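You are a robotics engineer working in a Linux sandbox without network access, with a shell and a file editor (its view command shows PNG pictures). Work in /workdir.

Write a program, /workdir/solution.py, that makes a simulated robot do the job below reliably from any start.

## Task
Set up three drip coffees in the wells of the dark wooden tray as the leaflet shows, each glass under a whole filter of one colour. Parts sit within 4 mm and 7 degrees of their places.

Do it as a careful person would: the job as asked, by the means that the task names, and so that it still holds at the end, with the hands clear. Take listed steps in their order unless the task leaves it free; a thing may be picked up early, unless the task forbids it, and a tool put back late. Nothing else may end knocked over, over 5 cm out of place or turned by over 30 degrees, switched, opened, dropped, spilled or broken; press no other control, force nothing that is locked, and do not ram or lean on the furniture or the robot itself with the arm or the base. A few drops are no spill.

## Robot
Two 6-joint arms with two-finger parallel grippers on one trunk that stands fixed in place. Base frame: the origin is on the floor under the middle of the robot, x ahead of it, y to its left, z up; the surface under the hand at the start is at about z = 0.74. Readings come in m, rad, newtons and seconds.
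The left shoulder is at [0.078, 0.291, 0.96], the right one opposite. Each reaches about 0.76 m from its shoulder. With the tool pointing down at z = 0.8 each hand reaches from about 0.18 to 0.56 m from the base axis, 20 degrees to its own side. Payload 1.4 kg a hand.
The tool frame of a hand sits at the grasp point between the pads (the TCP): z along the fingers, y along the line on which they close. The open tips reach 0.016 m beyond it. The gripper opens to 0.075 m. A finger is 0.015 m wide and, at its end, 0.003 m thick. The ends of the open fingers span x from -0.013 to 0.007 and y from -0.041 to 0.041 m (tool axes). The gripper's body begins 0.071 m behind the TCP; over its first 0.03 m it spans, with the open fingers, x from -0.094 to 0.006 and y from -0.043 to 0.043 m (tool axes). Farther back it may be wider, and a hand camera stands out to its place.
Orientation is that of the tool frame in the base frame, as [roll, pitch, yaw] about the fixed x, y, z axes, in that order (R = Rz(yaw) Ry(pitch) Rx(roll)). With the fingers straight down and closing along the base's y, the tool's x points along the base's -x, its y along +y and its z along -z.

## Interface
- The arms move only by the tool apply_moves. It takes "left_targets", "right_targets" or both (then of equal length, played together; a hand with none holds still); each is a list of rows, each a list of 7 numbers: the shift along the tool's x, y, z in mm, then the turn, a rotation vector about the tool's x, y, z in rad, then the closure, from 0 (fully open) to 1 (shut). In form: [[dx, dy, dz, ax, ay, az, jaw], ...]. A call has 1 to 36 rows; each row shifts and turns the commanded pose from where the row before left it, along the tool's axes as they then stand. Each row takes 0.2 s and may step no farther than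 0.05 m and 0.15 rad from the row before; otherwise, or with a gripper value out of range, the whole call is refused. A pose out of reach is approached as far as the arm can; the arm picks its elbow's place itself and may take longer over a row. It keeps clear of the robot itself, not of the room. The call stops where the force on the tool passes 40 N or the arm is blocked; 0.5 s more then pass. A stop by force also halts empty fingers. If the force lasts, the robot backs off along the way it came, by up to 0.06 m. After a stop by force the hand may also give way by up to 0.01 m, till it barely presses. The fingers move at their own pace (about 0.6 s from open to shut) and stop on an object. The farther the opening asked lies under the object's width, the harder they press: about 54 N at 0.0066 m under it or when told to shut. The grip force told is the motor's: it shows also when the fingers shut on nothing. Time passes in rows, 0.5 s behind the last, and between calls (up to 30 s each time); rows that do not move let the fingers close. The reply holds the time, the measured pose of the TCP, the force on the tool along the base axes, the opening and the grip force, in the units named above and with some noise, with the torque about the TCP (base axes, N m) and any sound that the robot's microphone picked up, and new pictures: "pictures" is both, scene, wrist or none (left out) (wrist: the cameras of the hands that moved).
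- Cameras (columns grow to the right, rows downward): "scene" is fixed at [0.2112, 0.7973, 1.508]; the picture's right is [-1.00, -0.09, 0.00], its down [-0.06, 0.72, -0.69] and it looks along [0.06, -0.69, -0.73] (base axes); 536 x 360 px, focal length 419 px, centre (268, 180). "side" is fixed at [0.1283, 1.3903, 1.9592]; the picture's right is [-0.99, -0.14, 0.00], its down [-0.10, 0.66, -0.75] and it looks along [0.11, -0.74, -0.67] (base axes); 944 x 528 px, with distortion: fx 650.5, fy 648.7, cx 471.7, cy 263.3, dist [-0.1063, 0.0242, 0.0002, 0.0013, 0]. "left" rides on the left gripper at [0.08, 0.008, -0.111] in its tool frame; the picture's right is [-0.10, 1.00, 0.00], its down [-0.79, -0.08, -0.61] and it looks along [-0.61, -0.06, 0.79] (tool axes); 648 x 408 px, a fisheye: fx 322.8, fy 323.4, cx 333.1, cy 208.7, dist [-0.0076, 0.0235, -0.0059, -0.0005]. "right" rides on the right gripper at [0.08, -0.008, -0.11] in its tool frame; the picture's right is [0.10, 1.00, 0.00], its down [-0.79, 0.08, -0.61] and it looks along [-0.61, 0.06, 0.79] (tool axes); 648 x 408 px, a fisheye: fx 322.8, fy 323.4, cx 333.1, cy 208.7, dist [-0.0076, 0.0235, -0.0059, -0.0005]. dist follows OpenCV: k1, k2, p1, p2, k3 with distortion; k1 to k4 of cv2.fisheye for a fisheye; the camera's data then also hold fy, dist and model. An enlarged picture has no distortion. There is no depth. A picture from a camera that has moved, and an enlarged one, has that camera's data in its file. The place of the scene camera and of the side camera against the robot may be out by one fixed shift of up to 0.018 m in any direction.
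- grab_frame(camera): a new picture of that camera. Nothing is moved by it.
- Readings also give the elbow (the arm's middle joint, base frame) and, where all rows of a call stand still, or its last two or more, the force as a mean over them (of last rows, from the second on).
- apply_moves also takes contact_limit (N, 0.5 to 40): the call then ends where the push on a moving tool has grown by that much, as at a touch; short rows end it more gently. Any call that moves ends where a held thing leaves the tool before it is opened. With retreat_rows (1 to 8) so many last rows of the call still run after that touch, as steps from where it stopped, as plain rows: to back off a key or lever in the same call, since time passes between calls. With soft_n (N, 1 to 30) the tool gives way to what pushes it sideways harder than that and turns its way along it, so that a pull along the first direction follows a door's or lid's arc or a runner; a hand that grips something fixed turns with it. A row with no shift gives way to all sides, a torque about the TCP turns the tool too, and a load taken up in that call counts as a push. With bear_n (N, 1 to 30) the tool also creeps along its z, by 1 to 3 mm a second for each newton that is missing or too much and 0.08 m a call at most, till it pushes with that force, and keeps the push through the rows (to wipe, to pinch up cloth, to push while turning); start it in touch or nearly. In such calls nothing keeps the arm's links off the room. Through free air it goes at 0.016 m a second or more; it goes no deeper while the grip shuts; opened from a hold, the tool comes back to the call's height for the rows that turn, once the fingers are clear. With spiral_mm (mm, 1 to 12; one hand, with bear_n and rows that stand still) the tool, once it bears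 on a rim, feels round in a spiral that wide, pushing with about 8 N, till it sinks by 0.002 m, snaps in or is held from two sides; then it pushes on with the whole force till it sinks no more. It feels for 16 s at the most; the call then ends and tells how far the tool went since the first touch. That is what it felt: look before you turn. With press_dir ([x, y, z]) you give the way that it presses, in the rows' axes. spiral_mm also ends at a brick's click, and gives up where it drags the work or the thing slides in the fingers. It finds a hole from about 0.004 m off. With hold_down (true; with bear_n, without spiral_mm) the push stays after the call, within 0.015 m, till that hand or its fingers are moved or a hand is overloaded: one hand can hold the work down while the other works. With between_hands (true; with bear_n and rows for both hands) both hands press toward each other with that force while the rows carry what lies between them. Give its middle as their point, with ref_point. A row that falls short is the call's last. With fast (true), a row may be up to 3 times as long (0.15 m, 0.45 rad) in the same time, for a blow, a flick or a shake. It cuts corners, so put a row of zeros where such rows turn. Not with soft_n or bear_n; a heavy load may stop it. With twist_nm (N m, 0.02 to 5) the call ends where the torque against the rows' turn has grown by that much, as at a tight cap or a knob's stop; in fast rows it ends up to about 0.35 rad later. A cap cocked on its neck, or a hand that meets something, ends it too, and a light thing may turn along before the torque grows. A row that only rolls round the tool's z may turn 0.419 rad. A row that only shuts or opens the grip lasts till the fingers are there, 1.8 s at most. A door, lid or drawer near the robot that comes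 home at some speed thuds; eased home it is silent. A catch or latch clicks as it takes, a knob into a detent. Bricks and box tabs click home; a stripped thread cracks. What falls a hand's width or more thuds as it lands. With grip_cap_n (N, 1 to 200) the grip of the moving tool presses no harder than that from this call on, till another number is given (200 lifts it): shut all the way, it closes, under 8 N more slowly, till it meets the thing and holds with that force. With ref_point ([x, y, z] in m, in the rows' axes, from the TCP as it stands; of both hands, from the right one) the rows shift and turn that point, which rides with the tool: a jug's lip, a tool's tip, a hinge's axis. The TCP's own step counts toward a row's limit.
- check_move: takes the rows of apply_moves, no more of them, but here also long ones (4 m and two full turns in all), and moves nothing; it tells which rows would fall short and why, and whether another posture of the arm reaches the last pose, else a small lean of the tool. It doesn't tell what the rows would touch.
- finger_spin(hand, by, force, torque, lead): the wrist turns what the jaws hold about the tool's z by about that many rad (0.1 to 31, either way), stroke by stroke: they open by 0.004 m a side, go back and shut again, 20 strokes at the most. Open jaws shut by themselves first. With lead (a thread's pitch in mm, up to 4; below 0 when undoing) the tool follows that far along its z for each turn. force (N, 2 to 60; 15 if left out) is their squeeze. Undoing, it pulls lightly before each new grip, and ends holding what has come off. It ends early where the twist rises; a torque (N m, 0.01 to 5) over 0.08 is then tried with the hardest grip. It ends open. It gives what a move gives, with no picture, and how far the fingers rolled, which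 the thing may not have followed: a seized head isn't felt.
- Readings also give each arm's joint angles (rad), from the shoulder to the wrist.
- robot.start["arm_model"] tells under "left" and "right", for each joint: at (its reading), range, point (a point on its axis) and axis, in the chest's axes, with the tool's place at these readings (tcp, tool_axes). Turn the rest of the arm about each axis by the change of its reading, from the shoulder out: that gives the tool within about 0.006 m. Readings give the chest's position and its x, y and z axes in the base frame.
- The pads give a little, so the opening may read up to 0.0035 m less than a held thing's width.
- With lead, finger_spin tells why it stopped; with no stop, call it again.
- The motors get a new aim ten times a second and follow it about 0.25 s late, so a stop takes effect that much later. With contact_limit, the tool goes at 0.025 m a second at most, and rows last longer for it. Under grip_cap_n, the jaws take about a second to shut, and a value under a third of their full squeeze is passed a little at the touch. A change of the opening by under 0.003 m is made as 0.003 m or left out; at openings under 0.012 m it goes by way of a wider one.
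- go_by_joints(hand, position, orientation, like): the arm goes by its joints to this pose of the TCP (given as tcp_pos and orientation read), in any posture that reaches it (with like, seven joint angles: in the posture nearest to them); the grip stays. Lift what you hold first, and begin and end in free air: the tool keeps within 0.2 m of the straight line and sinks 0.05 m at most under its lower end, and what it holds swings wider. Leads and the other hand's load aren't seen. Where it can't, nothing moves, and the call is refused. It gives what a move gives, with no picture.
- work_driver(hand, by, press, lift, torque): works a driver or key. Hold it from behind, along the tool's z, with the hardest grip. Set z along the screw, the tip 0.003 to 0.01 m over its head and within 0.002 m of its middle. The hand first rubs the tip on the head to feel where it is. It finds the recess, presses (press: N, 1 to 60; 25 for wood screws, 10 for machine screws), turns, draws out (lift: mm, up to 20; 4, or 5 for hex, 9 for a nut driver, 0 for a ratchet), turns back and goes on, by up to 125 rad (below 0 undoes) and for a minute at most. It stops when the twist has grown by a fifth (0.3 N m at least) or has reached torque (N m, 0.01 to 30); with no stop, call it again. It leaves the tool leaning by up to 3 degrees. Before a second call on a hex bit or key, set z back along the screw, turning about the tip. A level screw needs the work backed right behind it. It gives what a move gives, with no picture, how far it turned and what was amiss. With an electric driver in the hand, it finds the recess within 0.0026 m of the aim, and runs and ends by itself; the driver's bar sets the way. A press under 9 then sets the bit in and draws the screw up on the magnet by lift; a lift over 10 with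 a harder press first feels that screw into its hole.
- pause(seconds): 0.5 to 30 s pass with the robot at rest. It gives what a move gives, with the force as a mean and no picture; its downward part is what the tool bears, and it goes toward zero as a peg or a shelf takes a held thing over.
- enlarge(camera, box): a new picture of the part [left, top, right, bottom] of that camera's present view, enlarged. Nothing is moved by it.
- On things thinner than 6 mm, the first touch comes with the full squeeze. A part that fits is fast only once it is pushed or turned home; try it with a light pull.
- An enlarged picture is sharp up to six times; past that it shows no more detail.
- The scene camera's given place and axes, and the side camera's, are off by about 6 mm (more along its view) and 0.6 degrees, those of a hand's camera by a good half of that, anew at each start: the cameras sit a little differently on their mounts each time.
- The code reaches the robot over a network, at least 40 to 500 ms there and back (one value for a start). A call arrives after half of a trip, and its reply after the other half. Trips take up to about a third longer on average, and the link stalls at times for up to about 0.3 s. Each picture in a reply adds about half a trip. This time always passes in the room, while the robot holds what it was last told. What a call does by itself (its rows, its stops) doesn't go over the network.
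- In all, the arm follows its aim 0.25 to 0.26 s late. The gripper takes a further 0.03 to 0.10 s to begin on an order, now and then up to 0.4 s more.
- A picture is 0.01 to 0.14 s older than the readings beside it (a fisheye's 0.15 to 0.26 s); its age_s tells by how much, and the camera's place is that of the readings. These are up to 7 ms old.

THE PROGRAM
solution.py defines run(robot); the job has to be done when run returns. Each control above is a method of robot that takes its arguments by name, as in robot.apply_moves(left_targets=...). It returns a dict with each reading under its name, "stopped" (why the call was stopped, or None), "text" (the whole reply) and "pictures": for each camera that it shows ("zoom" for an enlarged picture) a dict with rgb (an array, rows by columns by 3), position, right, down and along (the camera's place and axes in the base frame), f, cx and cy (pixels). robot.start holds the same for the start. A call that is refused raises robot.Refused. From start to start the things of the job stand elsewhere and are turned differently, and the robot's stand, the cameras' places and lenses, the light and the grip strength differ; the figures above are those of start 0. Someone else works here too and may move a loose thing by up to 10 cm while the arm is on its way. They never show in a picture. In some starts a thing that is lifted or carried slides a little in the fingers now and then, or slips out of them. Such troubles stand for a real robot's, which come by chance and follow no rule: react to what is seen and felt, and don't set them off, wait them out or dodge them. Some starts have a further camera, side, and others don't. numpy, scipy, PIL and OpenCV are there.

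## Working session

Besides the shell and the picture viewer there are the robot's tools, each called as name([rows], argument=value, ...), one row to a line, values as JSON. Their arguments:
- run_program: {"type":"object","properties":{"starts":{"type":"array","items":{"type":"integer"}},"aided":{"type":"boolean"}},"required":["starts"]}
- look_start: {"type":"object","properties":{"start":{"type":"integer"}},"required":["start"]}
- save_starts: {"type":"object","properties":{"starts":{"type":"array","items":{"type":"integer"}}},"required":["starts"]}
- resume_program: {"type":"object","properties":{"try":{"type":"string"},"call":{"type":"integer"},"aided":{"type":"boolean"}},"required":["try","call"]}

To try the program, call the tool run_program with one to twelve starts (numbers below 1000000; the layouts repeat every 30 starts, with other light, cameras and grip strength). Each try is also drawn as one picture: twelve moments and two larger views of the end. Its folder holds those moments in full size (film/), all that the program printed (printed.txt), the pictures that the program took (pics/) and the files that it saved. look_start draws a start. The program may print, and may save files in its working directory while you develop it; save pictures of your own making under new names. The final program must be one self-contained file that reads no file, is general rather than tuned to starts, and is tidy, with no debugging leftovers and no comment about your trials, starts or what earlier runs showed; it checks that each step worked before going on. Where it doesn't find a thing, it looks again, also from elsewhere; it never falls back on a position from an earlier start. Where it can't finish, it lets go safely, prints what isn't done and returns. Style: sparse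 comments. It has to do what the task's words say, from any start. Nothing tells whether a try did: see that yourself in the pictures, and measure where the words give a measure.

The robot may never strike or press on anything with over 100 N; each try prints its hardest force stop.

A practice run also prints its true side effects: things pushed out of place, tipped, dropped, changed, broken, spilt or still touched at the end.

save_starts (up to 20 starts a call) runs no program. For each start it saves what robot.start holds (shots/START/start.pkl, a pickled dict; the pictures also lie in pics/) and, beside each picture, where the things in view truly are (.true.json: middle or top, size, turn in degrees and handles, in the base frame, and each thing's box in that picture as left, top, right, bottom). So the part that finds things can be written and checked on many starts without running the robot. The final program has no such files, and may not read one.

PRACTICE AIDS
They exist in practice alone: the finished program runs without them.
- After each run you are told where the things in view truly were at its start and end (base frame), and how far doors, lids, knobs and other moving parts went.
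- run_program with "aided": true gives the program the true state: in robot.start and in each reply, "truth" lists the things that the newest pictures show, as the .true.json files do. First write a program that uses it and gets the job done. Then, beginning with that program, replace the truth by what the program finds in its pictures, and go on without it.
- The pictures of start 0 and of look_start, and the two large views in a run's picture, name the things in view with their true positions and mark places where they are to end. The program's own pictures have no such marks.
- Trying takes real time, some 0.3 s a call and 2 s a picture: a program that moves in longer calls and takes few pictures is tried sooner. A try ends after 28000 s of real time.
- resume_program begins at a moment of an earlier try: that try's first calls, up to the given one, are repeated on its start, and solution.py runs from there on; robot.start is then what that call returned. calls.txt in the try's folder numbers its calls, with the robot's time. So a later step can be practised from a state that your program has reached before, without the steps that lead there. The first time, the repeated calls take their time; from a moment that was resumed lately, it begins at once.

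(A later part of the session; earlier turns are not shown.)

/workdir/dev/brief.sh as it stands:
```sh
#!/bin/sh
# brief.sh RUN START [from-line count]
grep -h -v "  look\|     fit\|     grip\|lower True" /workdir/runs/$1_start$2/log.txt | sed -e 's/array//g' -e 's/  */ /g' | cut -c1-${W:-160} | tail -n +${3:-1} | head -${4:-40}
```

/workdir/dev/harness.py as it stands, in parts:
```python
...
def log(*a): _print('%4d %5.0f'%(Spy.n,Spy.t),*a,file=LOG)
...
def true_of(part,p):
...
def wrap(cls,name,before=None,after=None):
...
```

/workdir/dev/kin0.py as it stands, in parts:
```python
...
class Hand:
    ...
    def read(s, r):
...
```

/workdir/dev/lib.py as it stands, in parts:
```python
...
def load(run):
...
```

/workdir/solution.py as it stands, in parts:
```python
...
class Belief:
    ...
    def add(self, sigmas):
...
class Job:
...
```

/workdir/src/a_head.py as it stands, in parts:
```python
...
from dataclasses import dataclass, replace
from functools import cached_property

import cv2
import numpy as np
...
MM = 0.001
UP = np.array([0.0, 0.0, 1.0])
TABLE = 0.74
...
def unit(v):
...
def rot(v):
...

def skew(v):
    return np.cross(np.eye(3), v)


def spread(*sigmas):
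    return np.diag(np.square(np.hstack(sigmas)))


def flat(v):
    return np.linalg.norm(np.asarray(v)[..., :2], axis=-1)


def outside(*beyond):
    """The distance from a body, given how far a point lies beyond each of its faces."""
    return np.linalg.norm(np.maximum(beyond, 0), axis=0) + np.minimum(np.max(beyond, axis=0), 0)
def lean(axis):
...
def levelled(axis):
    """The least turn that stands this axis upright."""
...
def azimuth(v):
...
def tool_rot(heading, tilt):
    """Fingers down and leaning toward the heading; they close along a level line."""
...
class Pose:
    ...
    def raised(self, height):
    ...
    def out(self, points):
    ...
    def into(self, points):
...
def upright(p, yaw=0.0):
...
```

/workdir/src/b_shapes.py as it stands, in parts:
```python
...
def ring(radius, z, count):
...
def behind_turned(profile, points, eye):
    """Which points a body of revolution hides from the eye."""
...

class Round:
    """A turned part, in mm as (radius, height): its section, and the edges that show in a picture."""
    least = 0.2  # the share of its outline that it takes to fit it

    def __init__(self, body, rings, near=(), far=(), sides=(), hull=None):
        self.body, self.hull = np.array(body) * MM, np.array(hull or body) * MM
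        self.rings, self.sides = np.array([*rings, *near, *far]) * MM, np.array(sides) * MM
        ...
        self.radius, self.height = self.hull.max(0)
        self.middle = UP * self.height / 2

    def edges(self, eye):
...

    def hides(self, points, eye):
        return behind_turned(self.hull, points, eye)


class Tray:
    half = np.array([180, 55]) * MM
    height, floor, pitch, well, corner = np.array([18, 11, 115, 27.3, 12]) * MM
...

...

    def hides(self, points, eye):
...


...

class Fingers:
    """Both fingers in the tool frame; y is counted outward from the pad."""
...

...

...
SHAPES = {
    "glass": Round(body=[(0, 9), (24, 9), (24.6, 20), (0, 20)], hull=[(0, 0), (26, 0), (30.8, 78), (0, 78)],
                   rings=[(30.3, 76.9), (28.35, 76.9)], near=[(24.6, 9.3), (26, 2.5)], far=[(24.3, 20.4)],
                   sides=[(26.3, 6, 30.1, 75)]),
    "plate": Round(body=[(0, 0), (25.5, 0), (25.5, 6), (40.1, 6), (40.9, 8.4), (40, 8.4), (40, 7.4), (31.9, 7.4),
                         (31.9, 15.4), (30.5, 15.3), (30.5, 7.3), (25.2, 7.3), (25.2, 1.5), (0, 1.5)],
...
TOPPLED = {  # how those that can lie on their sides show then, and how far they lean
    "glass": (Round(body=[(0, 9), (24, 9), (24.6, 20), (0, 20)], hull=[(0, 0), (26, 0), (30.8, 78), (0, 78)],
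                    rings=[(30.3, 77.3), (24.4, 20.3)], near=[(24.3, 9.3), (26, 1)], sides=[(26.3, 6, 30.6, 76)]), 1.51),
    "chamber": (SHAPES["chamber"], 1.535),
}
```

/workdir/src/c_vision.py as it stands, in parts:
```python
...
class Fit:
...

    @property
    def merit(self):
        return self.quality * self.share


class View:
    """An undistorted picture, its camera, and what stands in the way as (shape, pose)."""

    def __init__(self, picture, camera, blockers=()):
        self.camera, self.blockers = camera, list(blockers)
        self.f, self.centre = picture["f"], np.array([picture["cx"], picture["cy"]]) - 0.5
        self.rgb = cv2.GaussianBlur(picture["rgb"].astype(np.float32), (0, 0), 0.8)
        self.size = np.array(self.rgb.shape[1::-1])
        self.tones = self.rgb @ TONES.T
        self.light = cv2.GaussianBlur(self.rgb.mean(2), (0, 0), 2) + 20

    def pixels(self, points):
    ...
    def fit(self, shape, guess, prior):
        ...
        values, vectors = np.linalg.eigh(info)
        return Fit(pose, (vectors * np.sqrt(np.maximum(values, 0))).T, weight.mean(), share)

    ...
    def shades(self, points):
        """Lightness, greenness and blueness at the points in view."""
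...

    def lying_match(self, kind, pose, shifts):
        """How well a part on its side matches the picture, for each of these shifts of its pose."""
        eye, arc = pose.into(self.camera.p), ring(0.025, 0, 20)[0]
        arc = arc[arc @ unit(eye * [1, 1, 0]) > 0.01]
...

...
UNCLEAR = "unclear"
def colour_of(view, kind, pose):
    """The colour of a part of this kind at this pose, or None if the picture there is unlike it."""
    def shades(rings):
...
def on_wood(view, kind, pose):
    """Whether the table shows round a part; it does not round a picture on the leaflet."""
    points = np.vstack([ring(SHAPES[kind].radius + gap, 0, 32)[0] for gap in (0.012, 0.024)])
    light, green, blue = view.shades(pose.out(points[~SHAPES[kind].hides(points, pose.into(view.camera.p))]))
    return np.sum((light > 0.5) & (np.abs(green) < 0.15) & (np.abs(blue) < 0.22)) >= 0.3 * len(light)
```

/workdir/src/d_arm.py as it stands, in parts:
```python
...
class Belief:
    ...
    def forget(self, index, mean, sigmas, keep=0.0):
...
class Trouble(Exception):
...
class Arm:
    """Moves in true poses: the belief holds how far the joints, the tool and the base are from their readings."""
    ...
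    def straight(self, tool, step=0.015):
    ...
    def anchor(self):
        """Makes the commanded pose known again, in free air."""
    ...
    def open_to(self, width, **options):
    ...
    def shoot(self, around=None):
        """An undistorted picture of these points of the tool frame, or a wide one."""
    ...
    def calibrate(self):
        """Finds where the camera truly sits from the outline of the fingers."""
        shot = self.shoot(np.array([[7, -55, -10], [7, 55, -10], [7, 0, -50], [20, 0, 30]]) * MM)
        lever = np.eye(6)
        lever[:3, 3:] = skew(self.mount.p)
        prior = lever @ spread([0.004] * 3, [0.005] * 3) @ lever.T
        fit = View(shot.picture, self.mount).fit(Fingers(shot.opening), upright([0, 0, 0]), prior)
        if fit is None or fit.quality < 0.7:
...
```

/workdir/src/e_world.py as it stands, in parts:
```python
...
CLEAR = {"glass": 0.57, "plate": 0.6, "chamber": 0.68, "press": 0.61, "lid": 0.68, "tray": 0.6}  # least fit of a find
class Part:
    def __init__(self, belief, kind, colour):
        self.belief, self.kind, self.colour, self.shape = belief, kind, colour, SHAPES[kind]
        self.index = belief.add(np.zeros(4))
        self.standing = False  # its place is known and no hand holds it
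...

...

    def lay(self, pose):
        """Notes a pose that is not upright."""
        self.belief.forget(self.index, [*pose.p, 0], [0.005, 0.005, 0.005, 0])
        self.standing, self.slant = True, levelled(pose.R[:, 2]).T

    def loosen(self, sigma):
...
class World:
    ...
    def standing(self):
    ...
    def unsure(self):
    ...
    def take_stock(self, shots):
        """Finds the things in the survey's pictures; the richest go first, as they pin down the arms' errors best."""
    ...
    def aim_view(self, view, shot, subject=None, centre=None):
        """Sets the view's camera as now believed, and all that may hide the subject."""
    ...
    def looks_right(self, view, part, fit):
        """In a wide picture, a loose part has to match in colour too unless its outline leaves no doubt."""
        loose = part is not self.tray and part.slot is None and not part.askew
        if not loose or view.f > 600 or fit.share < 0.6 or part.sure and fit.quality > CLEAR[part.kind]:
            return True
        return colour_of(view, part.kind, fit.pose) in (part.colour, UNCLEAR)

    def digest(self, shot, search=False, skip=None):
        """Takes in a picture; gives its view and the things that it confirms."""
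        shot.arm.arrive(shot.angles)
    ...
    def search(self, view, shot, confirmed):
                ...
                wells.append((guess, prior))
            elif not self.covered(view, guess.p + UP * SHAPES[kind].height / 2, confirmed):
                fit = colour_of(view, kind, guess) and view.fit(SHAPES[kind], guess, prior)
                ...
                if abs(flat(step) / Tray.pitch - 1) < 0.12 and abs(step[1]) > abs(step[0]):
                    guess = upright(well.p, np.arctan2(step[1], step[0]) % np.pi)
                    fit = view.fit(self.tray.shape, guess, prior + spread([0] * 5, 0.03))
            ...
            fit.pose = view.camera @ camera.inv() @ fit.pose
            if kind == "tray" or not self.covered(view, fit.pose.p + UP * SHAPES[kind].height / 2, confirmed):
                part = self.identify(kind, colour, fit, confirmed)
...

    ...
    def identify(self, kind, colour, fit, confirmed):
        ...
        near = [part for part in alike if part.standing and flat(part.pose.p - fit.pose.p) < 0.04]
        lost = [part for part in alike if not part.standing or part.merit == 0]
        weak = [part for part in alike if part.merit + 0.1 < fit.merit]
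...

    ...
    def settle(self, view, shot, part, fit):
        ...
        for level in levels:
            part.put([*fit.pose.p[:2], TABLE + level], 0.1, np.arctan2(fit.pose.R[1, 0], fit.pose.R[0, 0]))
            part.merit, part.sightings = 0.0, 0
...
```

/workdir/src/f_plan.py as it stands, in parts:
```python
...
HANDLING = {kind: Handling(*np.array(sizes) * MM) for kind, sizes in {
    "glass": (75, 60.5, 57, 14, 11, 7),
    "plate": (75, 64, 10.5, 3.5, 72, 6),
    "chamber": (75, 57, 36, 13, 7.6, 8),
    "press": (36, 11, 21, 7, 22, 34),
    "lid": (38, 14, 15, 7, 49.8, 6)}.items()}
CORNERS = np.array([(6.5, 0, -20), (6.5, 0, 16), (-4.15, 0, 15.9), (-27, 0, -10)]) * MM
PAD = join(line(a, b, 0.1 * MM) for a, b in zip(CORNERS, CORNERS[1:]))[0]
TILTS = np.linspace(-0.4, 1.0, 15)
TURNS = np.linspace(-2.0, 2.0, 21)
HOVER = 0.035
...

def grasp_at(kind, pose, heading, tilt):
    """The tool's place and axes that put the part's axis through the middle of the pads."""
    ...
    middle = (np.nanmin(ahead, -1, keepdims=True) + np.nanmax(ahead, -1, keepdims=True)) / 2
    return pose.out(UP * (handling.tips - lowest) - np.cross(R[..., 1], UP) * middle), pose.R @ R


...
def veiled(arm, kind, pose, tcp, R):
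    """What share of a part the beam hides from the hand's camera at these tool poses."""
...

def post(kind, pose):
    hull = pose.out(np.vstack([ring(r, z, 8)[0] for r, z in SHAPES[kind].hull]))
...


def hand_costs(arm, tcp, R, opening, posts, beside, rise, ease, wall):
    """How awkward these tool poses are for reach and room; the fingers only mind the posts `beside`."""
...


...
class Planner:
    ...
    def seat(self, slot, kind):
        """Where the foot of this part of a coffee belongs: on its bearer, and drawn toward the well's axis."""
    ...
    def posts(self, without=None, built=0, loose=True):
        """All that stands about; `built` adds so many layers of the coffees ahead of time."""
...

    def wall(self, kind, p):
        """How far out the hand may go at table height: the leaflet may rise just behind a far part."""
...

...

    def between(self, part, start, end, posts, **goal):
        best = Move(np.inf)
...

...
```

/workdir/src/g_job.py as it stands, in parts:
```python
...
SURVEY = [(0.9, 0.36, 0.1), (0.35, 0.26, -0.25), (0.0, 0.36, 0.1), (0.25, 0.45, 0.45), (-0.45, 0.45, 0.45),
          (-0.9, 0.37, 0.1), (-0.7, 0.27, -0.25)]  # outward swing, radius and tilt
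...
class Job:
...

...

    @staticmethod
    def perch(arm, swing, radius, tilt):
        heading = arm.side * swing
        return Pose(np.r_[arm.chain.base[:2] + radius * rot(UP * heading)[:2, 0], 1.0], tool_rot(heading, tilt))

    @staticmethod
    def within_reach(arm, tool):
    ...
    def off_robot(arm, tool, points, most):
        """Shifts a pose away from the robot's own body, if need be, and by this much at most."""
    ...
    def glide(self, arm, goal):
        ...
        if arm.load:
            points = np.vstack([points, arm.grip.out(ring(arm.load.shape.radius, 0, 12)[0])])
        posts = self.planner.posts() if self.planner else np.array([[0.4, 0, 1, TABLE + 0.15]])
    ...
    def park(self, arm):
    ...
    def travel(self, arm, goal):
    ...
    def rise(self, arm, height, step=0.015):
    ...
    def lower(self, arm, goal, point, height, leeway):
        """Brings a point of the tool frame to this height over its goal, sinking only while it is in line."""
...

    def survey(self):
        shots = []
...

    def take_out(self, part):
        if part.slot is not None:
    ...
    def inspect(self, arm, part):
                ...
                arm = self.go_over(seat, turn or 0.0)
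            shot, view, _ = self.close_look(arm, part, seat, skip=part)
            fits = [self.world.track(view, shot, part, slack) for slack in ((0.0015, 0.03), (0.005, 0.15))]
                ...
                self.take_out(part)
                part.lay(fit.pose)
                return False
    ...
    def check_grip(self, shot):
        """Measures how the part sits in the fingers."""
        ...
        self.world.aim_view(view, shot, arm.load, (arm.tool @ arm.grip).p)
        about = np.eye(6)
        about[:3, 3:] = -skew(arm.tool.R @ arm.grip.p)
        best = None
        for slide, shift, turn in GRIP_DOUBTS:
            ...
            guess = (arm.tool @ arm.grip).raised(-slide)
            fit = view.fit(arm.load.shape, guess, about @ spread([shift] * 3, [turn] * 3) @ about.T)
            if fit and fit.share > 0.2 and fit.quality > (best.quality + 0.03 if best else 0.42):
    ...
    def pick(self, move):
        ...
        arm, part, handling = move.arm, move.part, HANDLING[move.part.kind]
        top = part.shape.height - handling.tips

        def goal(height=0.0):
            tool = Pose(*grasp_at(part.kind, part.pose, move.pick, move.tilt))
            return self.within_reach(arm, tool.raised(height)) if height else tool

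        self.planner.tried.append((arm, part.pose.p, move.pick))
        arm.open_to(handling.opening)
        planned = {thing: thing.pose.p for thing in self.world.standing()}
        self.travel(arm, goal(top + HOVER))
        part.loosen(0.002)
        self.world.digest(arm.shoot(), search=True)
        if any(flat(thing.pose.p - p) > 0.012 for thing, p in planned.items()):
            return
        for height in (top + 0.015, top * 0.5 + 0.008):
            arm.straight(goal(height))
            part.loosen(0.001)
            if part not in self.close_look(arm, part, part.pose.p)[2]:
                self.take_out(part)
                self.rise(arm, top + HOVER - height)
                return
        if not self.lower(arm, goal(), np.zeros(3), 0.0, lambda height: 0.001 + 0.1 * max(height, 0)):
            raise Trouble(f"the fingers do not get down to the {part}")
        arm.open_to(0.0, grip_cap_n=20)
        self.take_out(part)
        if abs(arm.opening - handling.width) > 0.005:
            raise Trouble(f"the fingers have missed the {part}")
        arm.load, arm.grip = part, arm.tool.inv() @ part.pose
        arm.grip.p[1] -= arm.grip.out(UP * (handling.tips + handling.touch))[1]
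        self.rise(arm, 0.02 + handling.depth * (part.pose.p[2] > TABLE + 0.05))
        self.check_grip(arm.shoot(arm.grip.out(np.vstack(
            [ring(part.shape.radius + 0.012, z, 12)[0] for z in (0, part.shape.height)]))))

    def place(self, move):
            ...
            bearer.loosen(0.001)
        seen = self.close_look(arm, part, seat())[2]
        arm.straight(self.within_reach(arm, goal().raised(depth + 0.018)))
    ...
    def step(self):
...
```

```bash
cd /workdir; python3 - <<'EOF'
import sys; sys.path.insert(0,'dev'); from ed import *
# head
sub(A,'''def skew(v):
    return np.cross(np.eye(3), v)


def spread(*sigmas):
    return np.diag(np.square(np.hstack(sigmas)))
''','''def spread(*sigmas):
    return np.diag(np.square(np.hstack(sigmas)))


def spread_about(pivot, shift, turn):
    """The spread of a pose that shifts, and turns about a point so far from its origin."""
    lever = np.eye(6)
    lever[:3, 3:] = np.cross(np.eye(3), pivot)
    return lever @ spread(shift * np.ones(3), turn * np.ones(3)) @ lever.T
''')
sub(A,"from functools import cached_property\n","from functools import cached_property\nfrom itertools import islice\n")
# shapes
sub(B,'''class Round:
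    """A turned part, in mm as (radius, height): its section, and the edges that show in a picture."""
    least = 0.2  # the share of its outline that it takes to fit it

    def __init__(self, body, rings, near=(), far=(), sides=(), hull=None):
''','''class Shape:
    least = 0.2  # the share of its outline that it takes to fit it
    plain = 1.0  # how plainly its edges show


class Round(Shape):
    """A turned part, in mm as (radius, height): its section, and the edges that show in a picture."""

    def __init__(self, body, rings, near=(), far=(), sides=(), hull=None, plain=1.0):
''')
sub(B,"        self.middle = UP * self.height / 2\n","        self.middle, self.plain = UP * self.height / 2, plain\n")
sub(B,"class Tray:","class Tray(Shape):")
sub(B,"class Fingers:","class Fingers(Shape):")
sub(B,'''near=[(24.3, 9.3), (26, 1)], sides=[(26.3, 6, 30.6, 76)]), 1.51),
    "chamber": (SHAPES["chamber"], 1.535),
}''','''near=[(24.3, 9.3), (26, 1)], sides=[(26.3, 6, 30.6, 76)],
                    plain=0.8), 1.51),
    "chamber": (SHAPES["chamber"], 1.535),
}


def post(kind, pose):
    """The upright cylinder round a part, as x, y, radius and top."""
    hull = pose.out(np.vstack([ring(r, z, 8)[0] for r, z in SHAPES[kind].hull]))
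    middle = (hull.min(0) + hull.max(0)) / 2
    return [*middle[:2], flat(hull - middle).max(), hull[:, 2].max()]''')
cut(F,"def post(kind, pose):","def hand_costs(","")
# vision
sub(C,"weight.mean(), share)","weight.mean() / shape.plain, share)")
sub(C,'''    points = np.vstack([ring(SHAPES[kind].radius + gap, 0, 32)[0] for gap in (0.012, 0.024)])
    light, green, blue = view.shades(pose.out(points[~SHAPES[kind].hides(points, pose.into(view.camera.p))]))
''','''    x, y, radius, _ = post(kind, pose)
    points = np.vstack([ring(radius + gap, pose.p[2], 32)[0] for gap in (0.012, 0.024)]) + [x, y, 0]
    light, green, blue = view.shades(points[~SHAPES[kind].hides(pose.into(points), pose.into(view.camera.p))])
''')
sub(C,'''    def lying_match(self, kind, pose, shifts):
        """How well a part on its side matches the picture, for each of these shifts of its pose."""
''','''    def lying_match(self, kind, pose, shifts=np.mgrid[-1:2, -1:2, :1].reshape(3, -1).T * MM):
        """How well a part on its side matches the picture, for each of these shifts of its pose."""
''')
sub(D,'''        lever = np.eye(6)
        lever[:3, 3:] = skew(self.mount.p)
        prior = lever @ spread([0.004] * 3, [0.005] * 3) @ lever.T
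''','''        prior = spread_about(self.mount.p, 0.004, 0.005)
''')
# world
sub(E,'''        self.belief, self.kind, self.colour, self.shape = belief, kind, colour, SHAPES[kind]
''','''        self.belief, self.kind, self.colour = belief, kind, colour
''')
sub(E,'''    @property
    def sure(self):
        return self.standing and self.merit > 0 and self.sightings > 1
''','''    @property
    def toppled(self):
        return self.kind in TOPPLED and self.slant[2, 2] < 0.5

    @property
    def shape(self):
        return TOPPLED[self.kind][0] if self.toppled else SHAPES[self.kind]

    @property
    def sighted(self):
        return self.standing and self.merit > 0

    @property
    def sure(self):
        return self.sighted and self.sightings > 1 + self.askew
''')
sub(E,'''    def lay(self, pose):
        """Notes a pose that is not upright."""
        self.belief.forget(self.index, [*pose.p, 0], [0.005, 0.005, 0.005, 0])
        self.standing, self.slant = True, levelled(pose.R[:, 2]).T
''','''    def lay(self, fit):
        """Notes a sighting that is not upright."""
        self.belief.forget(self.index, [*fit.pose.p, 0], [0.005, 0.005, 0.005, 0])
        self.standing, self.slant = True, levelled(fit.pose.R[:, 2]).T
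        self.merit, self.sightings = fit.merit, 1
''')
sub(E,'''        loose = part is not self.tray and part.slot is None and not part.askew
        if not loose or view.f > 600 or fit.share < 0.6 or part.sure and fit.quality > CLEAR[part.kind]:
            return True
        return colour_of(view, part.kind, fit.pose) in (part.colour, UNCLEAR)
''','''        loose = part is not self.tray and part.slot is None
        if not loose or view.f > 600 or fit.share < 0.6 or part.sure and fit.quality > CLEAR[part.kind]:
            return True
        if part.toppled:
            return part.sure or view.wood is None or view.lying_match(part.kind, fit.pose).max() > 0.1
        return part.askew or colour_of(view, part.kind, fit.pose) in (part.colour, UNCLEAR)
''')
sub(E,'''    @staticmethod
    def covered(view, point, parts):
        return any(part.kind != "tray" and np.linalg.norm(np.cross(
            part.pose.p + UP * part.shape.height / 2 - view.camera.p, unit(point - view.camera.p))) < 0.022
            for part in parts)
''','''    def search_toppled(self, view, shot, part):
        """Looks all over a picture for a part that lies on its side."""
        self.aim_view(view, shot)
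        shape, best = TOPPLED[part.kind][0], 0.07
        others = [other for other in self.parts if other.standing and other is not part]
        guesses = view.toppled(part.kind) if view.wood is not None else []
        for guess in islice((pose for pose in guesses if not self.covered(view, pose.out(shape.middle), others, 0.04)), 20):
            self.aim_view(view, shot, part, guess.p)
            fit = view.fit(shape, guess, spread_about(guess.R @ shape.middle, 0.003, np.array([0.02, 0.02, 0.07])))
            if fit and fit.share > 0.6 and fit.quality > 0.45 and on_wood(view, part.kind, fit.pose):
                score = fit.quality * view.lying_match(part.kind, fit.pose).max()
                if score > best:
                    best = score
                    part.lay(fit)

    @staticmethod
    def covered(view, point, parts, within=0.022):
        return any(part.kind != "tray" and np.linalg.norm(np.cross(
            part.pose.out(part.shape.middle) - view.camera.p, unit(point - view.camera.p))) < within for part in parts)
''')
sub(E,"self.covered(view, guess.p + UP * SHAPES[kind].height / 2, confirmed)","self.covered(view, guess.p + SHAPES[kind].middle, confirmed)")
sub(E,"self.covered(view, fit.pose.p + UP * SHAPES[kind].height / 2, confirmed)","self.covered(view, fit.pose.p + SHAPES[kind].middle, confirmed)")
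sub(E,"lost = [part for part in alike if not part.standing or part.merit == 0]","lost = [part for part in alike if not part.sighted]")
sub(E,"np.arctan2(step[1], step[0]) % np.pi","azimuth(step) % np.pi")
sub(E,"np.arctan2(fit.pose.R[1, 0], fit.pose.R[0, 0])","azimuth(fit.pose.R[:, 0])")
# plan
sub(F,"TILTS = np.linspace(-0.4, 1.0, 15)","TILTS = np.linspace(-0.9, 1.2, 22)")
sub(F,'''    return pose.out(UP * (handling.tips - lowest) - np.cross(R[..., 1], UP) * middle), pose.R @ R
''','''    tcp, R = pose.out(UP * (handling.tips - lowest) - np.cross(R[..., 1], UP) * middle), pose.R @ R
    return tcp + UP * np.maximum(TABLE + min(handling.tips, 0.022) - tip_height(tcp, R), 0)[..., None], R
''')
sub(F,'''def grasp_at(kind''','''def tip_height(tcp, R):
    return tcp[..., 2] + (R[..., 2, :] @ CORNERS.T).min(-1)


def grasp_at(kind''')
cut(F,"    def wall(self, kind, p):","    def between(self",'''    def wall(self, x, radius, bottom):
        """How far out the hand may go at table height: the leaflet may rise just behind a far part."""
        return x + radius + 0.025 if x > self.world.tray.pose.p[0] + 0.08 and bottom < TABLE + 0.01 else 1.0

    def costs(self, arm, kind, pose, posts, picking):
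        """For each tilt, the least cost of holding a part at this pose, and the heading that has it."""
        handling, p, axis = HANDLING[kind], pose.p, pose.R[:, 2]
        x, _, radius, _ = post(kind, pose)
        swing, bottom = arm.chain.swing(p), p[2] - SHAPES[kind].radius * flat(axis)
        fine = not picking and p[2] > TABLE + 0.005
        headings = swing + TURNS if lean(axis) < 0.2 else azimuth(axis) + np.linspace(0, 2 * np.pi, 36, endpoint=False)
        tcp, R = grasp_at(kind, pose, headings[None], TILTS[:, None])
        turn = azimuth(np.cross(R[..., 1], UP) @ rot(UP * swing))
        cost = np.where(np.abs(R[..., 2, 1]) < 0.21, 0.4 * turn ** 2 + 20 * R[..., 2, 1] ** 2, np.inf)
        cost += 1.5 * picking * veiled(arm, kind, pose, tcp + UP * 0.025, R)
        cost += hand_costs(arm, tcp, R, handling.opening if picking else min(handling.width + 0.013, Arm.WIDEST),
                           posts, posts[(flat(posts - np.r_[p, 0]) > 0.015) & (posts[:, 3] > bottom + 0.006)],
                           HOVER + handling.depth * (p[2] > TABLE + 0.05), 0.065 if fine else 0.035,
                           self.wall(x, radius, bottom))
        for other, place, heading in self.tried:
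            if other is arm and flat(place - p) < 0.015 and abs(place[2] - p[2]) < 0.005:
                cost += 1.5 * (np.cos(headings - heading) > 0.9)
        bias = (TILTS - 0.3) ** 2 * (10 if fine else 3 * axis[2])
        return cost.min(1) + np.where(fine & (np.abs(TILTS - 0.4) > 0.35), np.inf, bias), headings[cost.argmin(1)]

''')
# job
sub(G,"points = np.vstack([points, arm.grip.out(ring(arm.load.shape.radius, 0, 12)[0])])","points = np.vstack([points, arm.grip.out(arm.load.shape.cage())])")
sub(B,'''    def hides(self, points, eye):
        return behind_turned(self.hull, points, eye)
''','''    def hides(self, points, eye):
        return behind_turned(self.hull, points, eye)

    def cage(self, wider=0.0, deeper=0.0):
        return np.vstack([ring(self.radius + wider, z, 12)[0] for z in (-deeper, self.height)])
''')
cut(G,"    def survey(self):","    def take_out(self",'''    def look_from(self, arm, goal):
        """Takes the camera to this pose, or as near to it as the arm gets."""
        try:
            self.travel(arm, goal)
        except Trouble:
            arm.anchor()

    def survey(self):
        shots = []
        for arm in self.arms:
            self.park(arm)
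        for arm in self.arms:
            calibrated = False
            for stop in SURVEY:
                self.look_from(arm, self.perch(arm, *stop))
                calibrated = calibrated or arm.calibrate()
                shots.append(arm.shoot())
            if not calibrated:
                raise Trouble(f"the {arm.name} camera does not make out its fingers")
        self.world.take_stock(shots)
        self.hunt(self.world.unsure())
        if not self.world.tray.standing:
            raise Trouble("the tray is not to be found")
        self.planner = Planner(self.world, self.arms)

    def go_over(self, spot, turn=0.0, arm=None):
        """Takes an arm, or the handier one, to where its camera has a spot in plain view."""
        arm = arm or min(self.arms, key=lambda arm: flat(spot - arm.chain.base) + 0.05 * arm.parked)
        tilt = np.interp(flat(spot - arm.chain.base), [0.15, 0.4, 0.7], [-0.3, 0.1, 0.5])
        heading = arm.chain.swing(spot) + turn
        back = rot(UP * heading)[:, 0] * (0.02 + (1.04 - spot[2]) * tilt)
        goal = Pose(np.r_[(spot - back)[:2], 0.97], tool_rot(heading, tilt))
        self.look_from(arm, self.off_robot(arm, goal, np.zeros((1, 3)), 0.16))
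        return arm

    def hunt(self, parts):
        """Looks for these things, first about where they were and then all over the table."""
        spots = [part.pose.p if part.standing else part.last_seen for part in parts]
        spots = [np.r_[spot[:2], TABLE] for spot in spots if spot is not None]
        grid = [np.array([x, y, TABLE]) for y in np.linspace(0.5, -0.5, 5) for x in (0.27, 0.48, 0.68)]
        if spots:
            grid.sort(key=lambda p: flat(p - spots[0]))
        for spot, turn in [(spot, turn) for turn in (0.0, 0.7, -0.7) for spot in spots] + [(p, 0.0) for p in grid]:
            if all(part.sure for part in parts):
                return
            shot = self.go_over(spot, turn).shoot()
            view, _ = self.world.digest(shot, search=True)
            for part in parts:
                if part.kind in TOPPLED and part.last_seen is not None and not part.sighted:
                    self.world.search_toppled(view, shot, part)
            for part, more in ((part, more) for part in parts for more in (-0.3, 0.4, 0.0)):
                if part.sighted and not part.sure:
                    self.world.digest(self.go_over(part.pose.p, turn + more).shoot(), search=True)
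        for part in parts:
            part.standing = part.sighted

    def close_look(self, arm, part, pose, skip=None):
        """Takes in a near picture of what the hand holds and of a part's place."""
        around = arm.tool.into(pose.out(part.shape.cage(0.018, 0.02)))
        shot = arm.shoot(np.vstack([around, arm.grip.out(part.shape.cage(0.008))]) if arm.load else around)
        if arm.load:
            self.check_grip(shot)
        return (shot, *self.world.digest(shot, skip=skip))

''')
sub(G,"self.close_look(arm, part, seat, skip=part)","self.close_look(arm, part, upright(seat), skip=part)")
sub(G,"self.close_look(arm, part, seat())","self.close_look(arm, part, upright(seat()))",9)
sub(G,"part.lay(fit.pose)","part.lay(fit)")
sub(G,'''        about = np.eye(6)
        about[:3, 3:] = -skew(arm.tool.R @ arm.grip.p)
''','')
sub(G,"about @ spread([shift] * 3, [turn] * 3) @ about.T","spread_about(arm.tool.p - guess.p, shift, turn)")
cut(G,"        top = part.shape.height - handling.tips\n\n        def goal(height","        if not self.lower(arm, goal(), np.zeros(3)",'''
        def goal(height=0.0):
            tool = Pose(*grasp_at(part.kind, part.pose, move.pick, move.tilt))
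            return self.within_reach(arm, tool.raised(height)) if height else tool

        top, above = post(part.kind, part.pose)[3] - tip_height(goal().p, goal().R), goal(0.025)
        blind = veiled(arm, part.kind, part.pose, above.p, above.R) > 0.3
        planned = {thing: thing.pose.p for thing in self.world.standing()}
        self.planner.tried.append((arm, part.pose.p, move.pick))
        arm.open_to(handling.opening)
        if blind:
            self.go_over(part.pose.p, arm=arm)
        else:
            self.travel(arm, goal(top + HOVER))
        part.loosen(0.002)
        seen = self.world.digest(arm.shoot(), search=True)[1]
        if any(flat(thing.pose.p - p) > 0.012 for thing, p in planned.items()):
            return
        if blind:
            if part not in seen:
                self.take_out(part)
                return
            self.travel(arm, goal(top + HOVER))
        for height in (top + 0.015, top * 0.5 + 0.008):
            arm.straight(goal(height))
            part.loosen(0.001 * (not blind))
            if part not in self.close_look(arm, part, part.pose)[2] and not blind:
                self.take_out(part)
                self.rise(arm, top + HOVER - height)
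                return
''')
sub(G,'''        self.check_grip(arm.shoot(arm.grip.out(np.vstack(
            [ring(part.shape.radius + 0.012, z, 12)[0] for z in (0, part.shape.height)]))))
''','''        self.check_grip(arm.shoot(arm.grip.out(part.shape.cage(0.012))))
''')
EOF
grep -n "skew" src/*.py dev/harness.py; cd dev; time python3 t_plan.py 0 3 11 13 16 19 27 29
```

```text
src/e_world.py:32:    def askew(self):
src/e_world.py:49:        return self.sighted and self.sightings > 1 + self.askew
src/e_world.py:132:                           spread([0.004 + doubt + 0.1 * part.askew] * 3))
src/e_world.py:136:        if part.askew:
src/e_world.py:158:        return part.askew or colour_of(view, part.kind, fit.pose) in (part.colour, UNCLEAR)
src/e_world.py:170:                fit = self.track(view, shot, part, (0.002, 0.05) if part.askew else (0.001, 0.02))
dev/harness.py:58:wrap(Job,'inspect',after=lambda r,n,J,arm,p:(not r or n>2 and arm) and log(' INSPECT',p,r,n,'askew' if p.askew else ''))
0 10s rpr:L0.1/3.4
3 15s [rpr:R0.9/5.2] [bpl:L0.3/0.1] bpr:R0.7/3.6 rli:R0.7/2.6 FAIL(gold lid)
11 8s rpr:L0.7/3.5
13 17s [gch:R-0.3/2.4]
16 21s gch:R0.2/3.1 gpr:L0.1/2.8 [rli:R0.0/1.2]
19 24s [cgl:L-0.1/2.1] rpr:L0.1/2.6 gpr:R0.1/2.9 [bpr:L0.0/5.3]
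27 9s
29 10s rch:R0.7/3.5
real	1m56.724s
user	1m41.025s
sys	0m15.174s
```

```bash
cd /workdir; cat > build.sh <<'EOF'
#!/bin/sh
cd /workdir; cat src/*.py > solution.py
[ "$1" = dev ] && cat dev/harness.py >> solution.py
[ -n "$2" ] && cat dev/$2.py >> solution.py
python3 -c "import ast;ast.parse(open('solution.py').read())" && wc -l solution.py
EOF
cat >> dev/harness.py <<'EOF'
def a_top(r,n,W,view,shot,part):
    if part.sighted:
        t=true_of(part,part.pose.p); log(' TOPPLED?',part,part.pose.out(part.shape.middle)*1e3,'az %.0f lean %.0f merit %.2f'%(np.degrees(azimuth(part.pose.R[:,2])),np.degrees(lean(part.pose.R[:,2])),part.merit),'true',t and (t[0][:2]*1e3,t[1]))
wrap(World,'search_toppled',after=a_top)
EOF
cat > dev/x_topple.py <<'EOF'

# ---- practice only: knock parts over on purpose, to try the righting
_place=Job.place; DONE=set(); RNG=np.random.default_rng(int(time.time()))
def place(J,m):
    part,arm=m.part,m.arm
    if part in DONE or part.kind not in TOPPLED or part.toppled: return _place(J,m)
    DONE.add(part); posts=J.planner.posts()
    spots=J.planner.spots(.06,posts,[arm.tool.p],12)
    for k in range(200):
        spot=spots[RNG.integers(len(spots))][0]; h=arm.chain.swing(spot)+RNG.uniform(-1.7,1.7); d=RNG.choice([-1,1])*RNG.uniform(.95,1.1)
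        R=tool_rot(h,m.tilt+d); tool=Pose(spot-R@arm.grip.out(part.shape.middle)+UP*.055,R)
        if np.isfinite(hand_costs(arm,tool.p[None],R[None],.075,posts,posts,.03,.03,1.0)[0]): break
    else: return _place(J,m)
    log('DROP',part,spot,'%.1f %.1f'%(h,d))
    J.travel(arm,tool.raised(.04)); arm.straight(tool); arm.open_to(.075); J.rise(arm,.06); arm.open_to(0.)
    raise Trouble('dropped on purpose')
Job.place=place
_tasks=Job.tasks
def tasks(J):
    T=_tasks(J)
    if T and T[0][0].kind=='plate': T=[t for t in T if t[1]==1]
    if T and T[0][0].kind=='press': T=[]
    return T or ([(p,1) for p in J.world.parts if p.kind=='chamber' and p.colour=='gold' and p.slot is None and p.tries<9] if len(J.planner.stacks[1])==2 else [])
Job.tasks=tasks
EOF
./build.sh dev x_topple
```

```text
1805 solution.py
```

run_program(starts=[28,112,5], aided=true)

```text
start 28: the program ran to its end; ended at 1087 s after 595 calls; force stops 0; side effects: none; picture: runs/026_start28/film.png
truly, at the start (base frame, m): coffee tray middle [0.519, 0.082, 0.749], turned -115.0 degrees; coffee glass middle [0.354, 0.324, 0.779], turned 116.0 degrees; red filter plate middle [0.463, 0.472, 0.772], turned -83.0 degrees; red filter chamber middle [0.62, -0.418, 0.768], turned -131.0 degrees; red filter press middle [0.435, -0.17, 0.756], turned -69.0 degrees; red filter lid middle [0.392, -0.275, 0.754], turned -77.0 degrees; coffee glass middle [0.5, 0.366, 0.779], turned -75.0 degrees; gold filter plate middle [0.582, 0.487, 0.772], turned -83.0 degrees; gold filter chamber middle [0.302, -0.249, 0.768], turned -84.0 degrees; gold filter press middle [0.305, 0.063, 0.756], turned -172.0 degrees; gold filter lid middle [0.551, -0.171, 0.754], turned 60.0 degrees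; coffee glass middle [0.618, 0.376, 0.779], turned 135.0 degrees; blue filter plate middle [0.344, 0.458, 0.772], turned -83.0 degrees; blue filter chamber middle [0.484, -0.445, 0.768], turned -63.0 degrees; blue filter press middle [0.34, 0.168, 0.756], turned -8.0 degrees; blue filter lid middle [0.711, -0.304, 0.754], turned 176.0 degrees
truly, at the end (base frame, m): coffee tray middle [0.519, 0.082, 0.749], turned -115.0 degrees; coffee glass middle [0.471, -0.022, 0.79], turned -168.0 degrees; red filter plate middle [0.463, 0.472, 0.772], turned -83.0 degrees; red filter chamber middle [0.62, -0.418, 0.768], turned -131.0 degrees; red filter press middle [0.435, -0.17, 0.756], turned -69.0 degrees; red filter lid middle [0.392, -0.275, 0.754], turned -77.0 degrees; coffee glass middle [0.519, 0.081, 0.79], turned -92.0 degrees; gold filter plate middle [0.519, 0.08, 0.831], turned -126.0 degrees; gold filter chamber middle [0.52, 0.079, 0.859], turned -91.0 degrees; gold filter press middle [0.305, 0.063, 0.756], turned -172.0 degrees; gold filter lid middle [0.551, -0.171, 0.754], turned 60.0 degrees; coffee glass middle [0.29, 0.37, 0.769], turned 8.0 degrees; blue filter plate middle [0.344, 0.458, 0.772], turned -83.0 degrees; blue filter chamber middle [0.484, -0.445, 0.768], turned -63.0 degrees; blue filter press middle [0.34, 0.168, 0.756], turned -8.0 degrees; blue filter lid middle [0.711, -0.304, 0.754], turned 176.0 degrees
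Trouble: dropped on purpose
Trouble: dropped on purpose
Trouble: dropped on purpose
Trouble: dropped on purpose
Not in place: clear glass, red plate, blue plate, red chamber, blue chamber, red press, gold press, blue press, red lid, gold lid, blue lid
VERDICT ['red glass d116 t0 z0.751', 'red plate d304 t0 z0.764', 'red chamber d606 t0 z0.740', 'red press d380 t0 z0.740'] worst 606.5
calls 594 sim 1086.5 real 490

start 112: the program ran to its end; ended at 861 s after 537 calls; force stops 0; side effects: none; picture: runs/026_start112/film.png
truly, at the start (base frame, m): coffee tray middle [0.48, 0.05, 0.749], turned -90.0 degrees; coffee glass middle [0.605, 0.35, 0.779], turned -82.0 degrees; red filter plate middle [0.56, 0.453, 0.772], turned -94.0 degrees; red filter chamber middle [0.334, -0.384, 0.768], turned 7.0 degrees; red filter press middle [0.383, 0.031, 0.756], turned -177.0 degrees; red filter lid middle [0.343, -0.203, 0.754], turned 117.0 degrees; coffee glass middle [0.397, 0.33, 0.779], turned -165.0 degrees; gold filter plate middle [0.68, 0.445, 0.772], turned -94.0 degrees; gold filter chamber middle [0.453, -0.432, 0.768], turned -33.0 degrees; gold filter press middle [0.314, 0.146, 0.756], turned -114.0 degrees; gold filter lid middle [0.595, -0.083, 0.754], turned 106.0 degrees; coffee glass middle [0.619, 0.16, 0.779], turned -132.0 degrees; blue filter plate middle [0.441, 0.461, 0.772], turned -94.0 degrees; blue filter chamber middle [0.723, -0.203, 0.768], turned 117.0 degrees; blue filter press middle [0.313, -0.091, 0.756], turned 59.0 degrees; blue filter lid middle [0.574, -0.287, 0.754], turned 105.0 degrees
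truly, at the end (base frame, m): coffee tray middle [0.48, 0.05, 0.749], turned -90.0 degrees; coffee glass middle [0.48, -0.064, 0.79], turned 179.0 degrees; red filter plate middle [0.56, 0.453, 0.772], turned -94.0 degrees; red filter chamber middle [0.334, -0.384, 0.768], turned 7.0 degrees; red filter press middle [0.383, 0.031, 0.756], turned -177.0 degrees; red filter lid middle [0.343, -0.203, 0.754], turned 117.0 degrees; coffee glass middle [0.48, 0.05, 0.79], turned 37.0 degrees; gold filter plate middle [0.48, 0.051, 0.831], turned -136.0 degrees; gold filter chamber middle [0.481, 0.052, 0.859], turned -46.0 degrees; gold filter press middle [0.311, 0.136, 0.756], turned -112.0 degrees; gold filter lid middle [0.595, -0.083, 0.754], turned 106.0 degrees; coffee glass middle [0.481, 0.164, 0.79], turned -135.0 degrees; blue filter plate middle [0.441, 0.461, 0.772], turned -94.0 degrees; blue filter chamber middle [0.723, -0.203, 0.768], turned 117.0 degrees; blue filter press middle [0.313, -0.091, 0.756], turned 59.0 degrees; blue filter lid middle [0.574, -0.287, 0.754], turned 105.0 degrees
Trouble: dropped on purpose
Trouble: dropped on purpose
Trouble: dropped on purpose
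Not in place: red plate, blue plate, red chamber, blue chamber, red press, gold press, blue press, red lid, gold lid, blue lid
VERDICT ['red plate d299 t0 z0.764', 'red chamber d568 t0 z0.740', 'red press d165 t0 z0.740', 'red lid d393 t0 z0.740'] worst 568.1
calls 536 sim 860.1 real 399

start 5: the program ran to its end; ended at 135 s after 86 calls; force stops 0; side effects: dc glass1 is still touched; picture: runs/026_start5/film.png
truly, at the start (base frame, m): coffee tray middle [0.541, 0.14, 0.749], turned -89.0 degrees; coffee glass middle [0.412, 0.218, 0.779], turned -132.0 degrees; red filter plate middle [0.533, 0.519, 0.772], turned -93.0 degrees; red filter chamber middle [0.677, 0.094, 0.768], turned -71.0 degrees; red filter press middle [0.427, 0.118, 0.756], turned -59.0 degrees; red filter lid middle [0.465, -0.235, 0.754], turned 65.0 degrees; coffee glass middle [0.535, 0.399, 0.779], turned 143.0 degrees; gold filter plate middle [0.653, 0.513, 0.772], turned -93.0 degrees; gold filter chamber middle [0.393, 0.003, 0.768], turned 5.0 degrees; gold filter press middle [0.436, -0.136, 0.756], turned 66.0 degrees; gold filter lid middle [0.572, -0.283, 0.754], turned 125.0 degrees; coffee glass middle [0.677, 0.412, 0.779], turned 154.0 degrees; blue filter plate middle [0.413, 0.524, 0.772], turned -93.0 degrees; blue filter chamber middle [0.541, -0.12, 0.768], turned -82.0 degrees; blue filter press middle [0.407, 0.396, 0.756], turned -19.0 degrees; blue filter lid middle [0.631, -0.186, 0.754], turned -1.0 degrees
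truly, at the end (base frame, m): coffee tray middle [0.541, 0.14, 0.749], turned -89.0 degrees; coffee glass middle [0.412, 0.218, 0.779], turned -132.0 degrees; red filter plate middle [0.533, 0.519, 0.772], turned -93.0 degrees; red filter chamber middle [0.677, 0.094, 0.768], turned -71.0 degrees; red filter press middle [0.427, 0.118, 0.756], turned -59.0 degrees; red filter lid middle [0.465, -0.235, 0.754], turned 65.0 degrees; coffee glass middle [0.528, 0.398, 0.785], turned 143.0 degrees; gold filter plate middle [0.653, 0.513, 0.772], turned -93.0 degrees; gold filter chamber middle [0.393, 0.003, 0.768], turned 5.0 degrees; gold filter press middle [0.436, -0.136, 0.756], turned 66.0 degrees; gold filter lid middle [0.572, -0.283, 0.754], turned 125.0 degrees; coffee glass middle [0.677, 0.412, 0.779], turned 154.0 degrees; blue filter plate middle [0.413, 0.524, 0.772], turned -93.0 degrees; blue filter chamber middle [0.541, -0.12, 0.768], turned -82.0 degrees; blue filter press middle [0.407, 0.396, 0.756], turned -19.0 degrees; blue filter lid middle [0.631, -0.186, 0.754], turned -1.0 degrees
CRASH n place
    spot=spots[RNG.integers(len(spots))][0]; h=arm.chain.swing(spot)+RNG.uniform(-1.7,1.7); d=RNG.choice([-1,1])*RNG.uniform(.95,1.1)
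               ~~~~~~~~~~~~^^^^^^^^^^^^
  File "numpy/random/_generator.pyx", line 677, in numpy.random._generator.Generator.integers
  File "numpy/random/_bounded_integers.pyx", line 1334, in numpy.random._bounded_integers._rand_int64
ValueError: high <= 0

VERDICT ['red glass d132 t0 z0.740', 'red plate d264 t0 z0.764', 'red chamber d212 t0 z0.740', 'red press d177 t0 z0.740'] worst 515.6
calls 85 sim 134.4 real 91
```

```bash
cd /workdir; W=150 dev/brief.sh 026 28 8 70
```

```text
 64 139 PICK clear glass left tilt 0.4 cost 0.1 slot 1 spot None
 84 169 picked True open 60.8
 84 169 DROP clear glass [ 0.3 -0.1 0.7] 0.6 -1.0
 89 187 PRINT Trouble: dropped on purpose
 89 187 RECOVER
 93 193 HUNT clear glass
 97 208 TOPPLED? clear glass [334.6 -63.4 764.2] az 34 lean 86 merit 0.62 true (([331.0, -65.0]), 86)
 103 221 hunted 10 ('clear glass', np.True_, ([301.8, -86.1, 764.9]))
 103 221 PICK clear glass left tilt 0.4 cost 0.2 slot 1 spot None
 126 260 picked True open 61.0
 126 260 DROP clear glass [0.4 0.2 0.7] -1.7 -1.0
 131 277 PRINT Trouble: dropped on purpose
 131 277 RECOVER
 135 283 HUNT clear glass
 138 289 TOPPLED? clear glass [431.3 192.4 769.2] az -95 lean 86 merit 0.53 true (([430.0, 193.0]), 86)
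 144 303 hunted 9 ('clear glass', np.True_, ([436.2, 230.7, 763.2]))
 144 303 PICK clear glass left tilt 0.5 cost 0.5 slot 0 spot None
 172 344 picked True open 61.2
 172 344 DROP clear glass [0.4 0.3 0.7] 1.4 -1.0
 177 362 PRINT Trouble: dropped on purpose
 177 362 RECOVER
 181 368 HUNT clear glass
 184 374 TOPPLED? clear glass [369.8 364.6 763.5] az 80 lean 86 merit 0.56 true (([365.0, 365.0]), 86)
 190 388 hunted 9 ('clear glass', np.True_, ([362.8, 326.6, 763.2]))
 190 388 PICK clear glass left tilt 0.9 cost 2.9 slot None spot [0.5 0.3 0.7]
 213 444 picked True open 61.4
 234 477 placed clear glass truth (([494.0, 309.0, 735.0]), 32) 
 234 477 PICK clear glass left tilt 0.4 cost 0.2 slot 1 spot None
 238 484 picked False open 73.4
 238 484 PICK clear glass left tilt 0.4 cost 0.1 slot 1 spot None
 265 522 picked True open 60.0
 301 570 placed clear glass truth (([519.0, 81.0, 751.0]), 0) 
 301 570 PICK clear glass right tilt 1.2 cost 3.0 slot None spot [ 0.5 -0.3 0.7]
 325 626 picked True open 61.2
 343 653 placed clear glass truth (([ 522.0, -338.0, 740.0]), 1) 
 343 653 PICK clear glass right tilt 0.3 cost 0.1 slot 2 spot None
 365 683 picked True open 61.0
 394 724 placed clear glass truth (([471.0, -22.0, 751.0]), 0) 
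 394 724 HUNT clear glass
 398 739 TOPPLED? clear glass [369.9 364.2 765.5] az 81 lean 86 merit 0.50 true (([365.0, 365.0]), 86)
 404 754 hunted 10 ('clear glass', np.True_, ([363.3, 326.0, 762.6]))
 404 754 HUNT clear glass
 407 762 TOPPLED? clear glass [286.4 350.0 768.9] az 180 lean 84 merit 0.47 true (([365.0, 365.0]), 86)
 413 776 TOPPLED? clear glass [369.6 365.8 764.4] az 80 lean 86 merit 0.52 true (([365.0, 365.0]), 86)
 419 790 hunted 15 ('clear glass', np.True_, ([362.6, 326.4, 765.1]))
 419 790 PICK gold plate left tilt 0.5 cost 0.5 slot 1 spot None
 446 832 picked True open 64.8
 472 868 placed gold plate truth (([519.0, 80.0, 823.0]), 0) true rel [ 0.0 -1.0 72.0] est rel [ 0.7 -1.2 72.2]
 472 868 PICK gold chamber left tilt 0.6 cost 1.4 slot 1 spot None
 480 884 picked False open 74.8
 480 884 HUNT gold chamber
 488 906 hunted 8 ('gold chamber', np.True_, ([ 303.3, -250.4, 740.0]))
 488 906 PICK gold chamber left tilt 0.7 cost 2.5 slot 1 spot None
 521 961 picked True open 57.2
 521 961 DROP gold chamber [0.4 0.3 0.7] -1.0 -1.0
 526 980 PRINT Trouble: dropped on purpose
 526 980 RECOVER
 536 996 HUNT gold chamber
 542 1006 hunted 6 ('gold chamber', np.True_, ([369.5, 360.6, 740.0]))
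 542 1006 PICK gold chamber left tilt 0.4 cost 0.6 slot 1 spot None
 562 1036 picked True open 57.0
 587 1071 placed gold chamber truth (([520.0, 79.0, 831.0]), 0) true rel [ 1.0 -1.0 8.0] est rel [-0.3 -0.0 8.0]
 594 1086 PRINT Not in place: clear glass, red plate, blue plate, red chamber, blue chamber, red press, gold press, blue press, red lid, gold lid, blu
 594 1086 PRINT VERDICT ['red glass d116 t0 z0.751', 'red plate d304 t0 z0.764', 'red chamber d606 t0 z0.740', 'red press d380 t0 z0.740'] worst 606.5
 594 1086 PRINT calls 594 sim 1086.5 real 490
```

```bash
cd /workdir; W=150 dev/brief.sh 026 112 6 70
```

```text
 51 79 PICK clear glass left tilt 0.3 cost 0.0 slot 0 spot None
 56 122 picked False open 74.9
 56 122 PICK clear glass left tilt 0.3 cost 0.0 slot 0 spot None
 76 148 picked True open 60.1
 76 148 DROP clear glass [0.4 0.3 0.7] 1.7 -1.0
 81 163 PRINT Trouble: dropped on purpose
 81 163 RECOVER
 85 168 HUNT clear glass
 88 175 TOPPLED? clear glass [401.3 363.8 770.2] az 103 lean 87 merit 0.59 true (([404.0, 362.0]), 86)
 94 187 hunted 9 ('clear glass', np.True_, ([410.7, 326.3, 766.7]))
 94 187 PICK clear glass left tilt 0.4 cost 0.1 slot 0 spot None
 116 218 picked True open 60.1
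 116 218 DROP clear glass [0.3 0.2 0.7] -1.7 -1.0
 121 234 PRINT Trouble: dropped on purpose
 121 234 RECOVER
 125 239 HUNT clear glass
 128 245 TOPPLED? clear glass [332.1 210.4 769.3] az -97 lean 86 merit 0.65 true (([335.0, 208.0]), 86)
 134 258 hunted 9 ('clear glass', np.True_, ([337.1, 248.9, 766.5]))
 134 258 PICK clear glass left tilt 0.5 cost 0.5 slot 0 spot None
 155 288 picked True open 59.8
 187 324 placed clear glass truth (([481.0, 164.0, 751.0]), 0) 
 187 324 PICK clear glass right tilt -0.5 cost 3.7 slot None spot [ 0.4 -0.3 0.7]
 215 380 picked True open 60.5
 236 413 placed clear glass truth (([ 377.0, -296.0, 740.0]), 1) 
 236 413 PICK clear glass right tilt 0.3 cost 0.1 slot 2 spot None
 255 437 picked True open 61.2
 283 472 placed clear glass truth (([480.0, -64.0, 751.0]), 0) 
 283 472 PICK clear glass left tilt -0.8 cost 6.6 slot None spot [0.3 0.2 0.7]
 309 518 picked True open 59.8
 333 552 placed clear glass truth (([349.0, 243.0, 740.0]), 1) 
 333 552 PICK clear glass left tilt 0.3 cost 0.0 slot 1 spot None
 353 578 picked True open 60.1
 377 609 placed clear glass truth (([480.0, 50.0, 751.0]), 0) 
 377 609 PICK gold plate left tilt 0.7 cost 2.2 slot 1 spot None
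 398 638 picked True open 64.4
 422 668 placed gold plate truth (([478.0, 50.0, 823.0]), 0) true rel [-2.0 0.0 72.0] est rel [-0.8 0.1 72.1]
 422 668 PICK gold chamber right tilt 0.5 cost 0.8 slot 1 spot None
 443 702 picked True open 56.9
 443 702 DROP gold chamber [ 0.4 -0.3 0.7] -1.4 -1.0
 448 718 PRINT Trouble: dropped on purpose
 448 718 RECOVER
 462 746 HUNT gold chamber
 469 761 hunted 7 ('gold chamber', np.True_, ([ 421.3, -256.3, 740.0]))
 469 761 PICK gold chamber right tilt 0.5 cost 0.9 slot 1 spot None
 492 792 picked True open 57.2
 525 833 placed gold chamber truth (([481.0, 52.0, 831.0]), 0) true rel [1.0 1.0 8.0] est rel [-0.0 -0.2 7.9]
 536 860 PRINT Not in place: red plate, blue plate, red chamber, blue chamber, red press, gold press, blue press, red lid, gold lid, blue lid
 536 860 PRINT VERDICT ['red plate d299 t0 z0.764', 'red chamber d568 t0 z0.740', 'red press d165 t0 z0.740', 'red lid d393 t0 z0.740'] worst 568.1
 536 860 PRINT calls 536 sim 860.1 real 399
```

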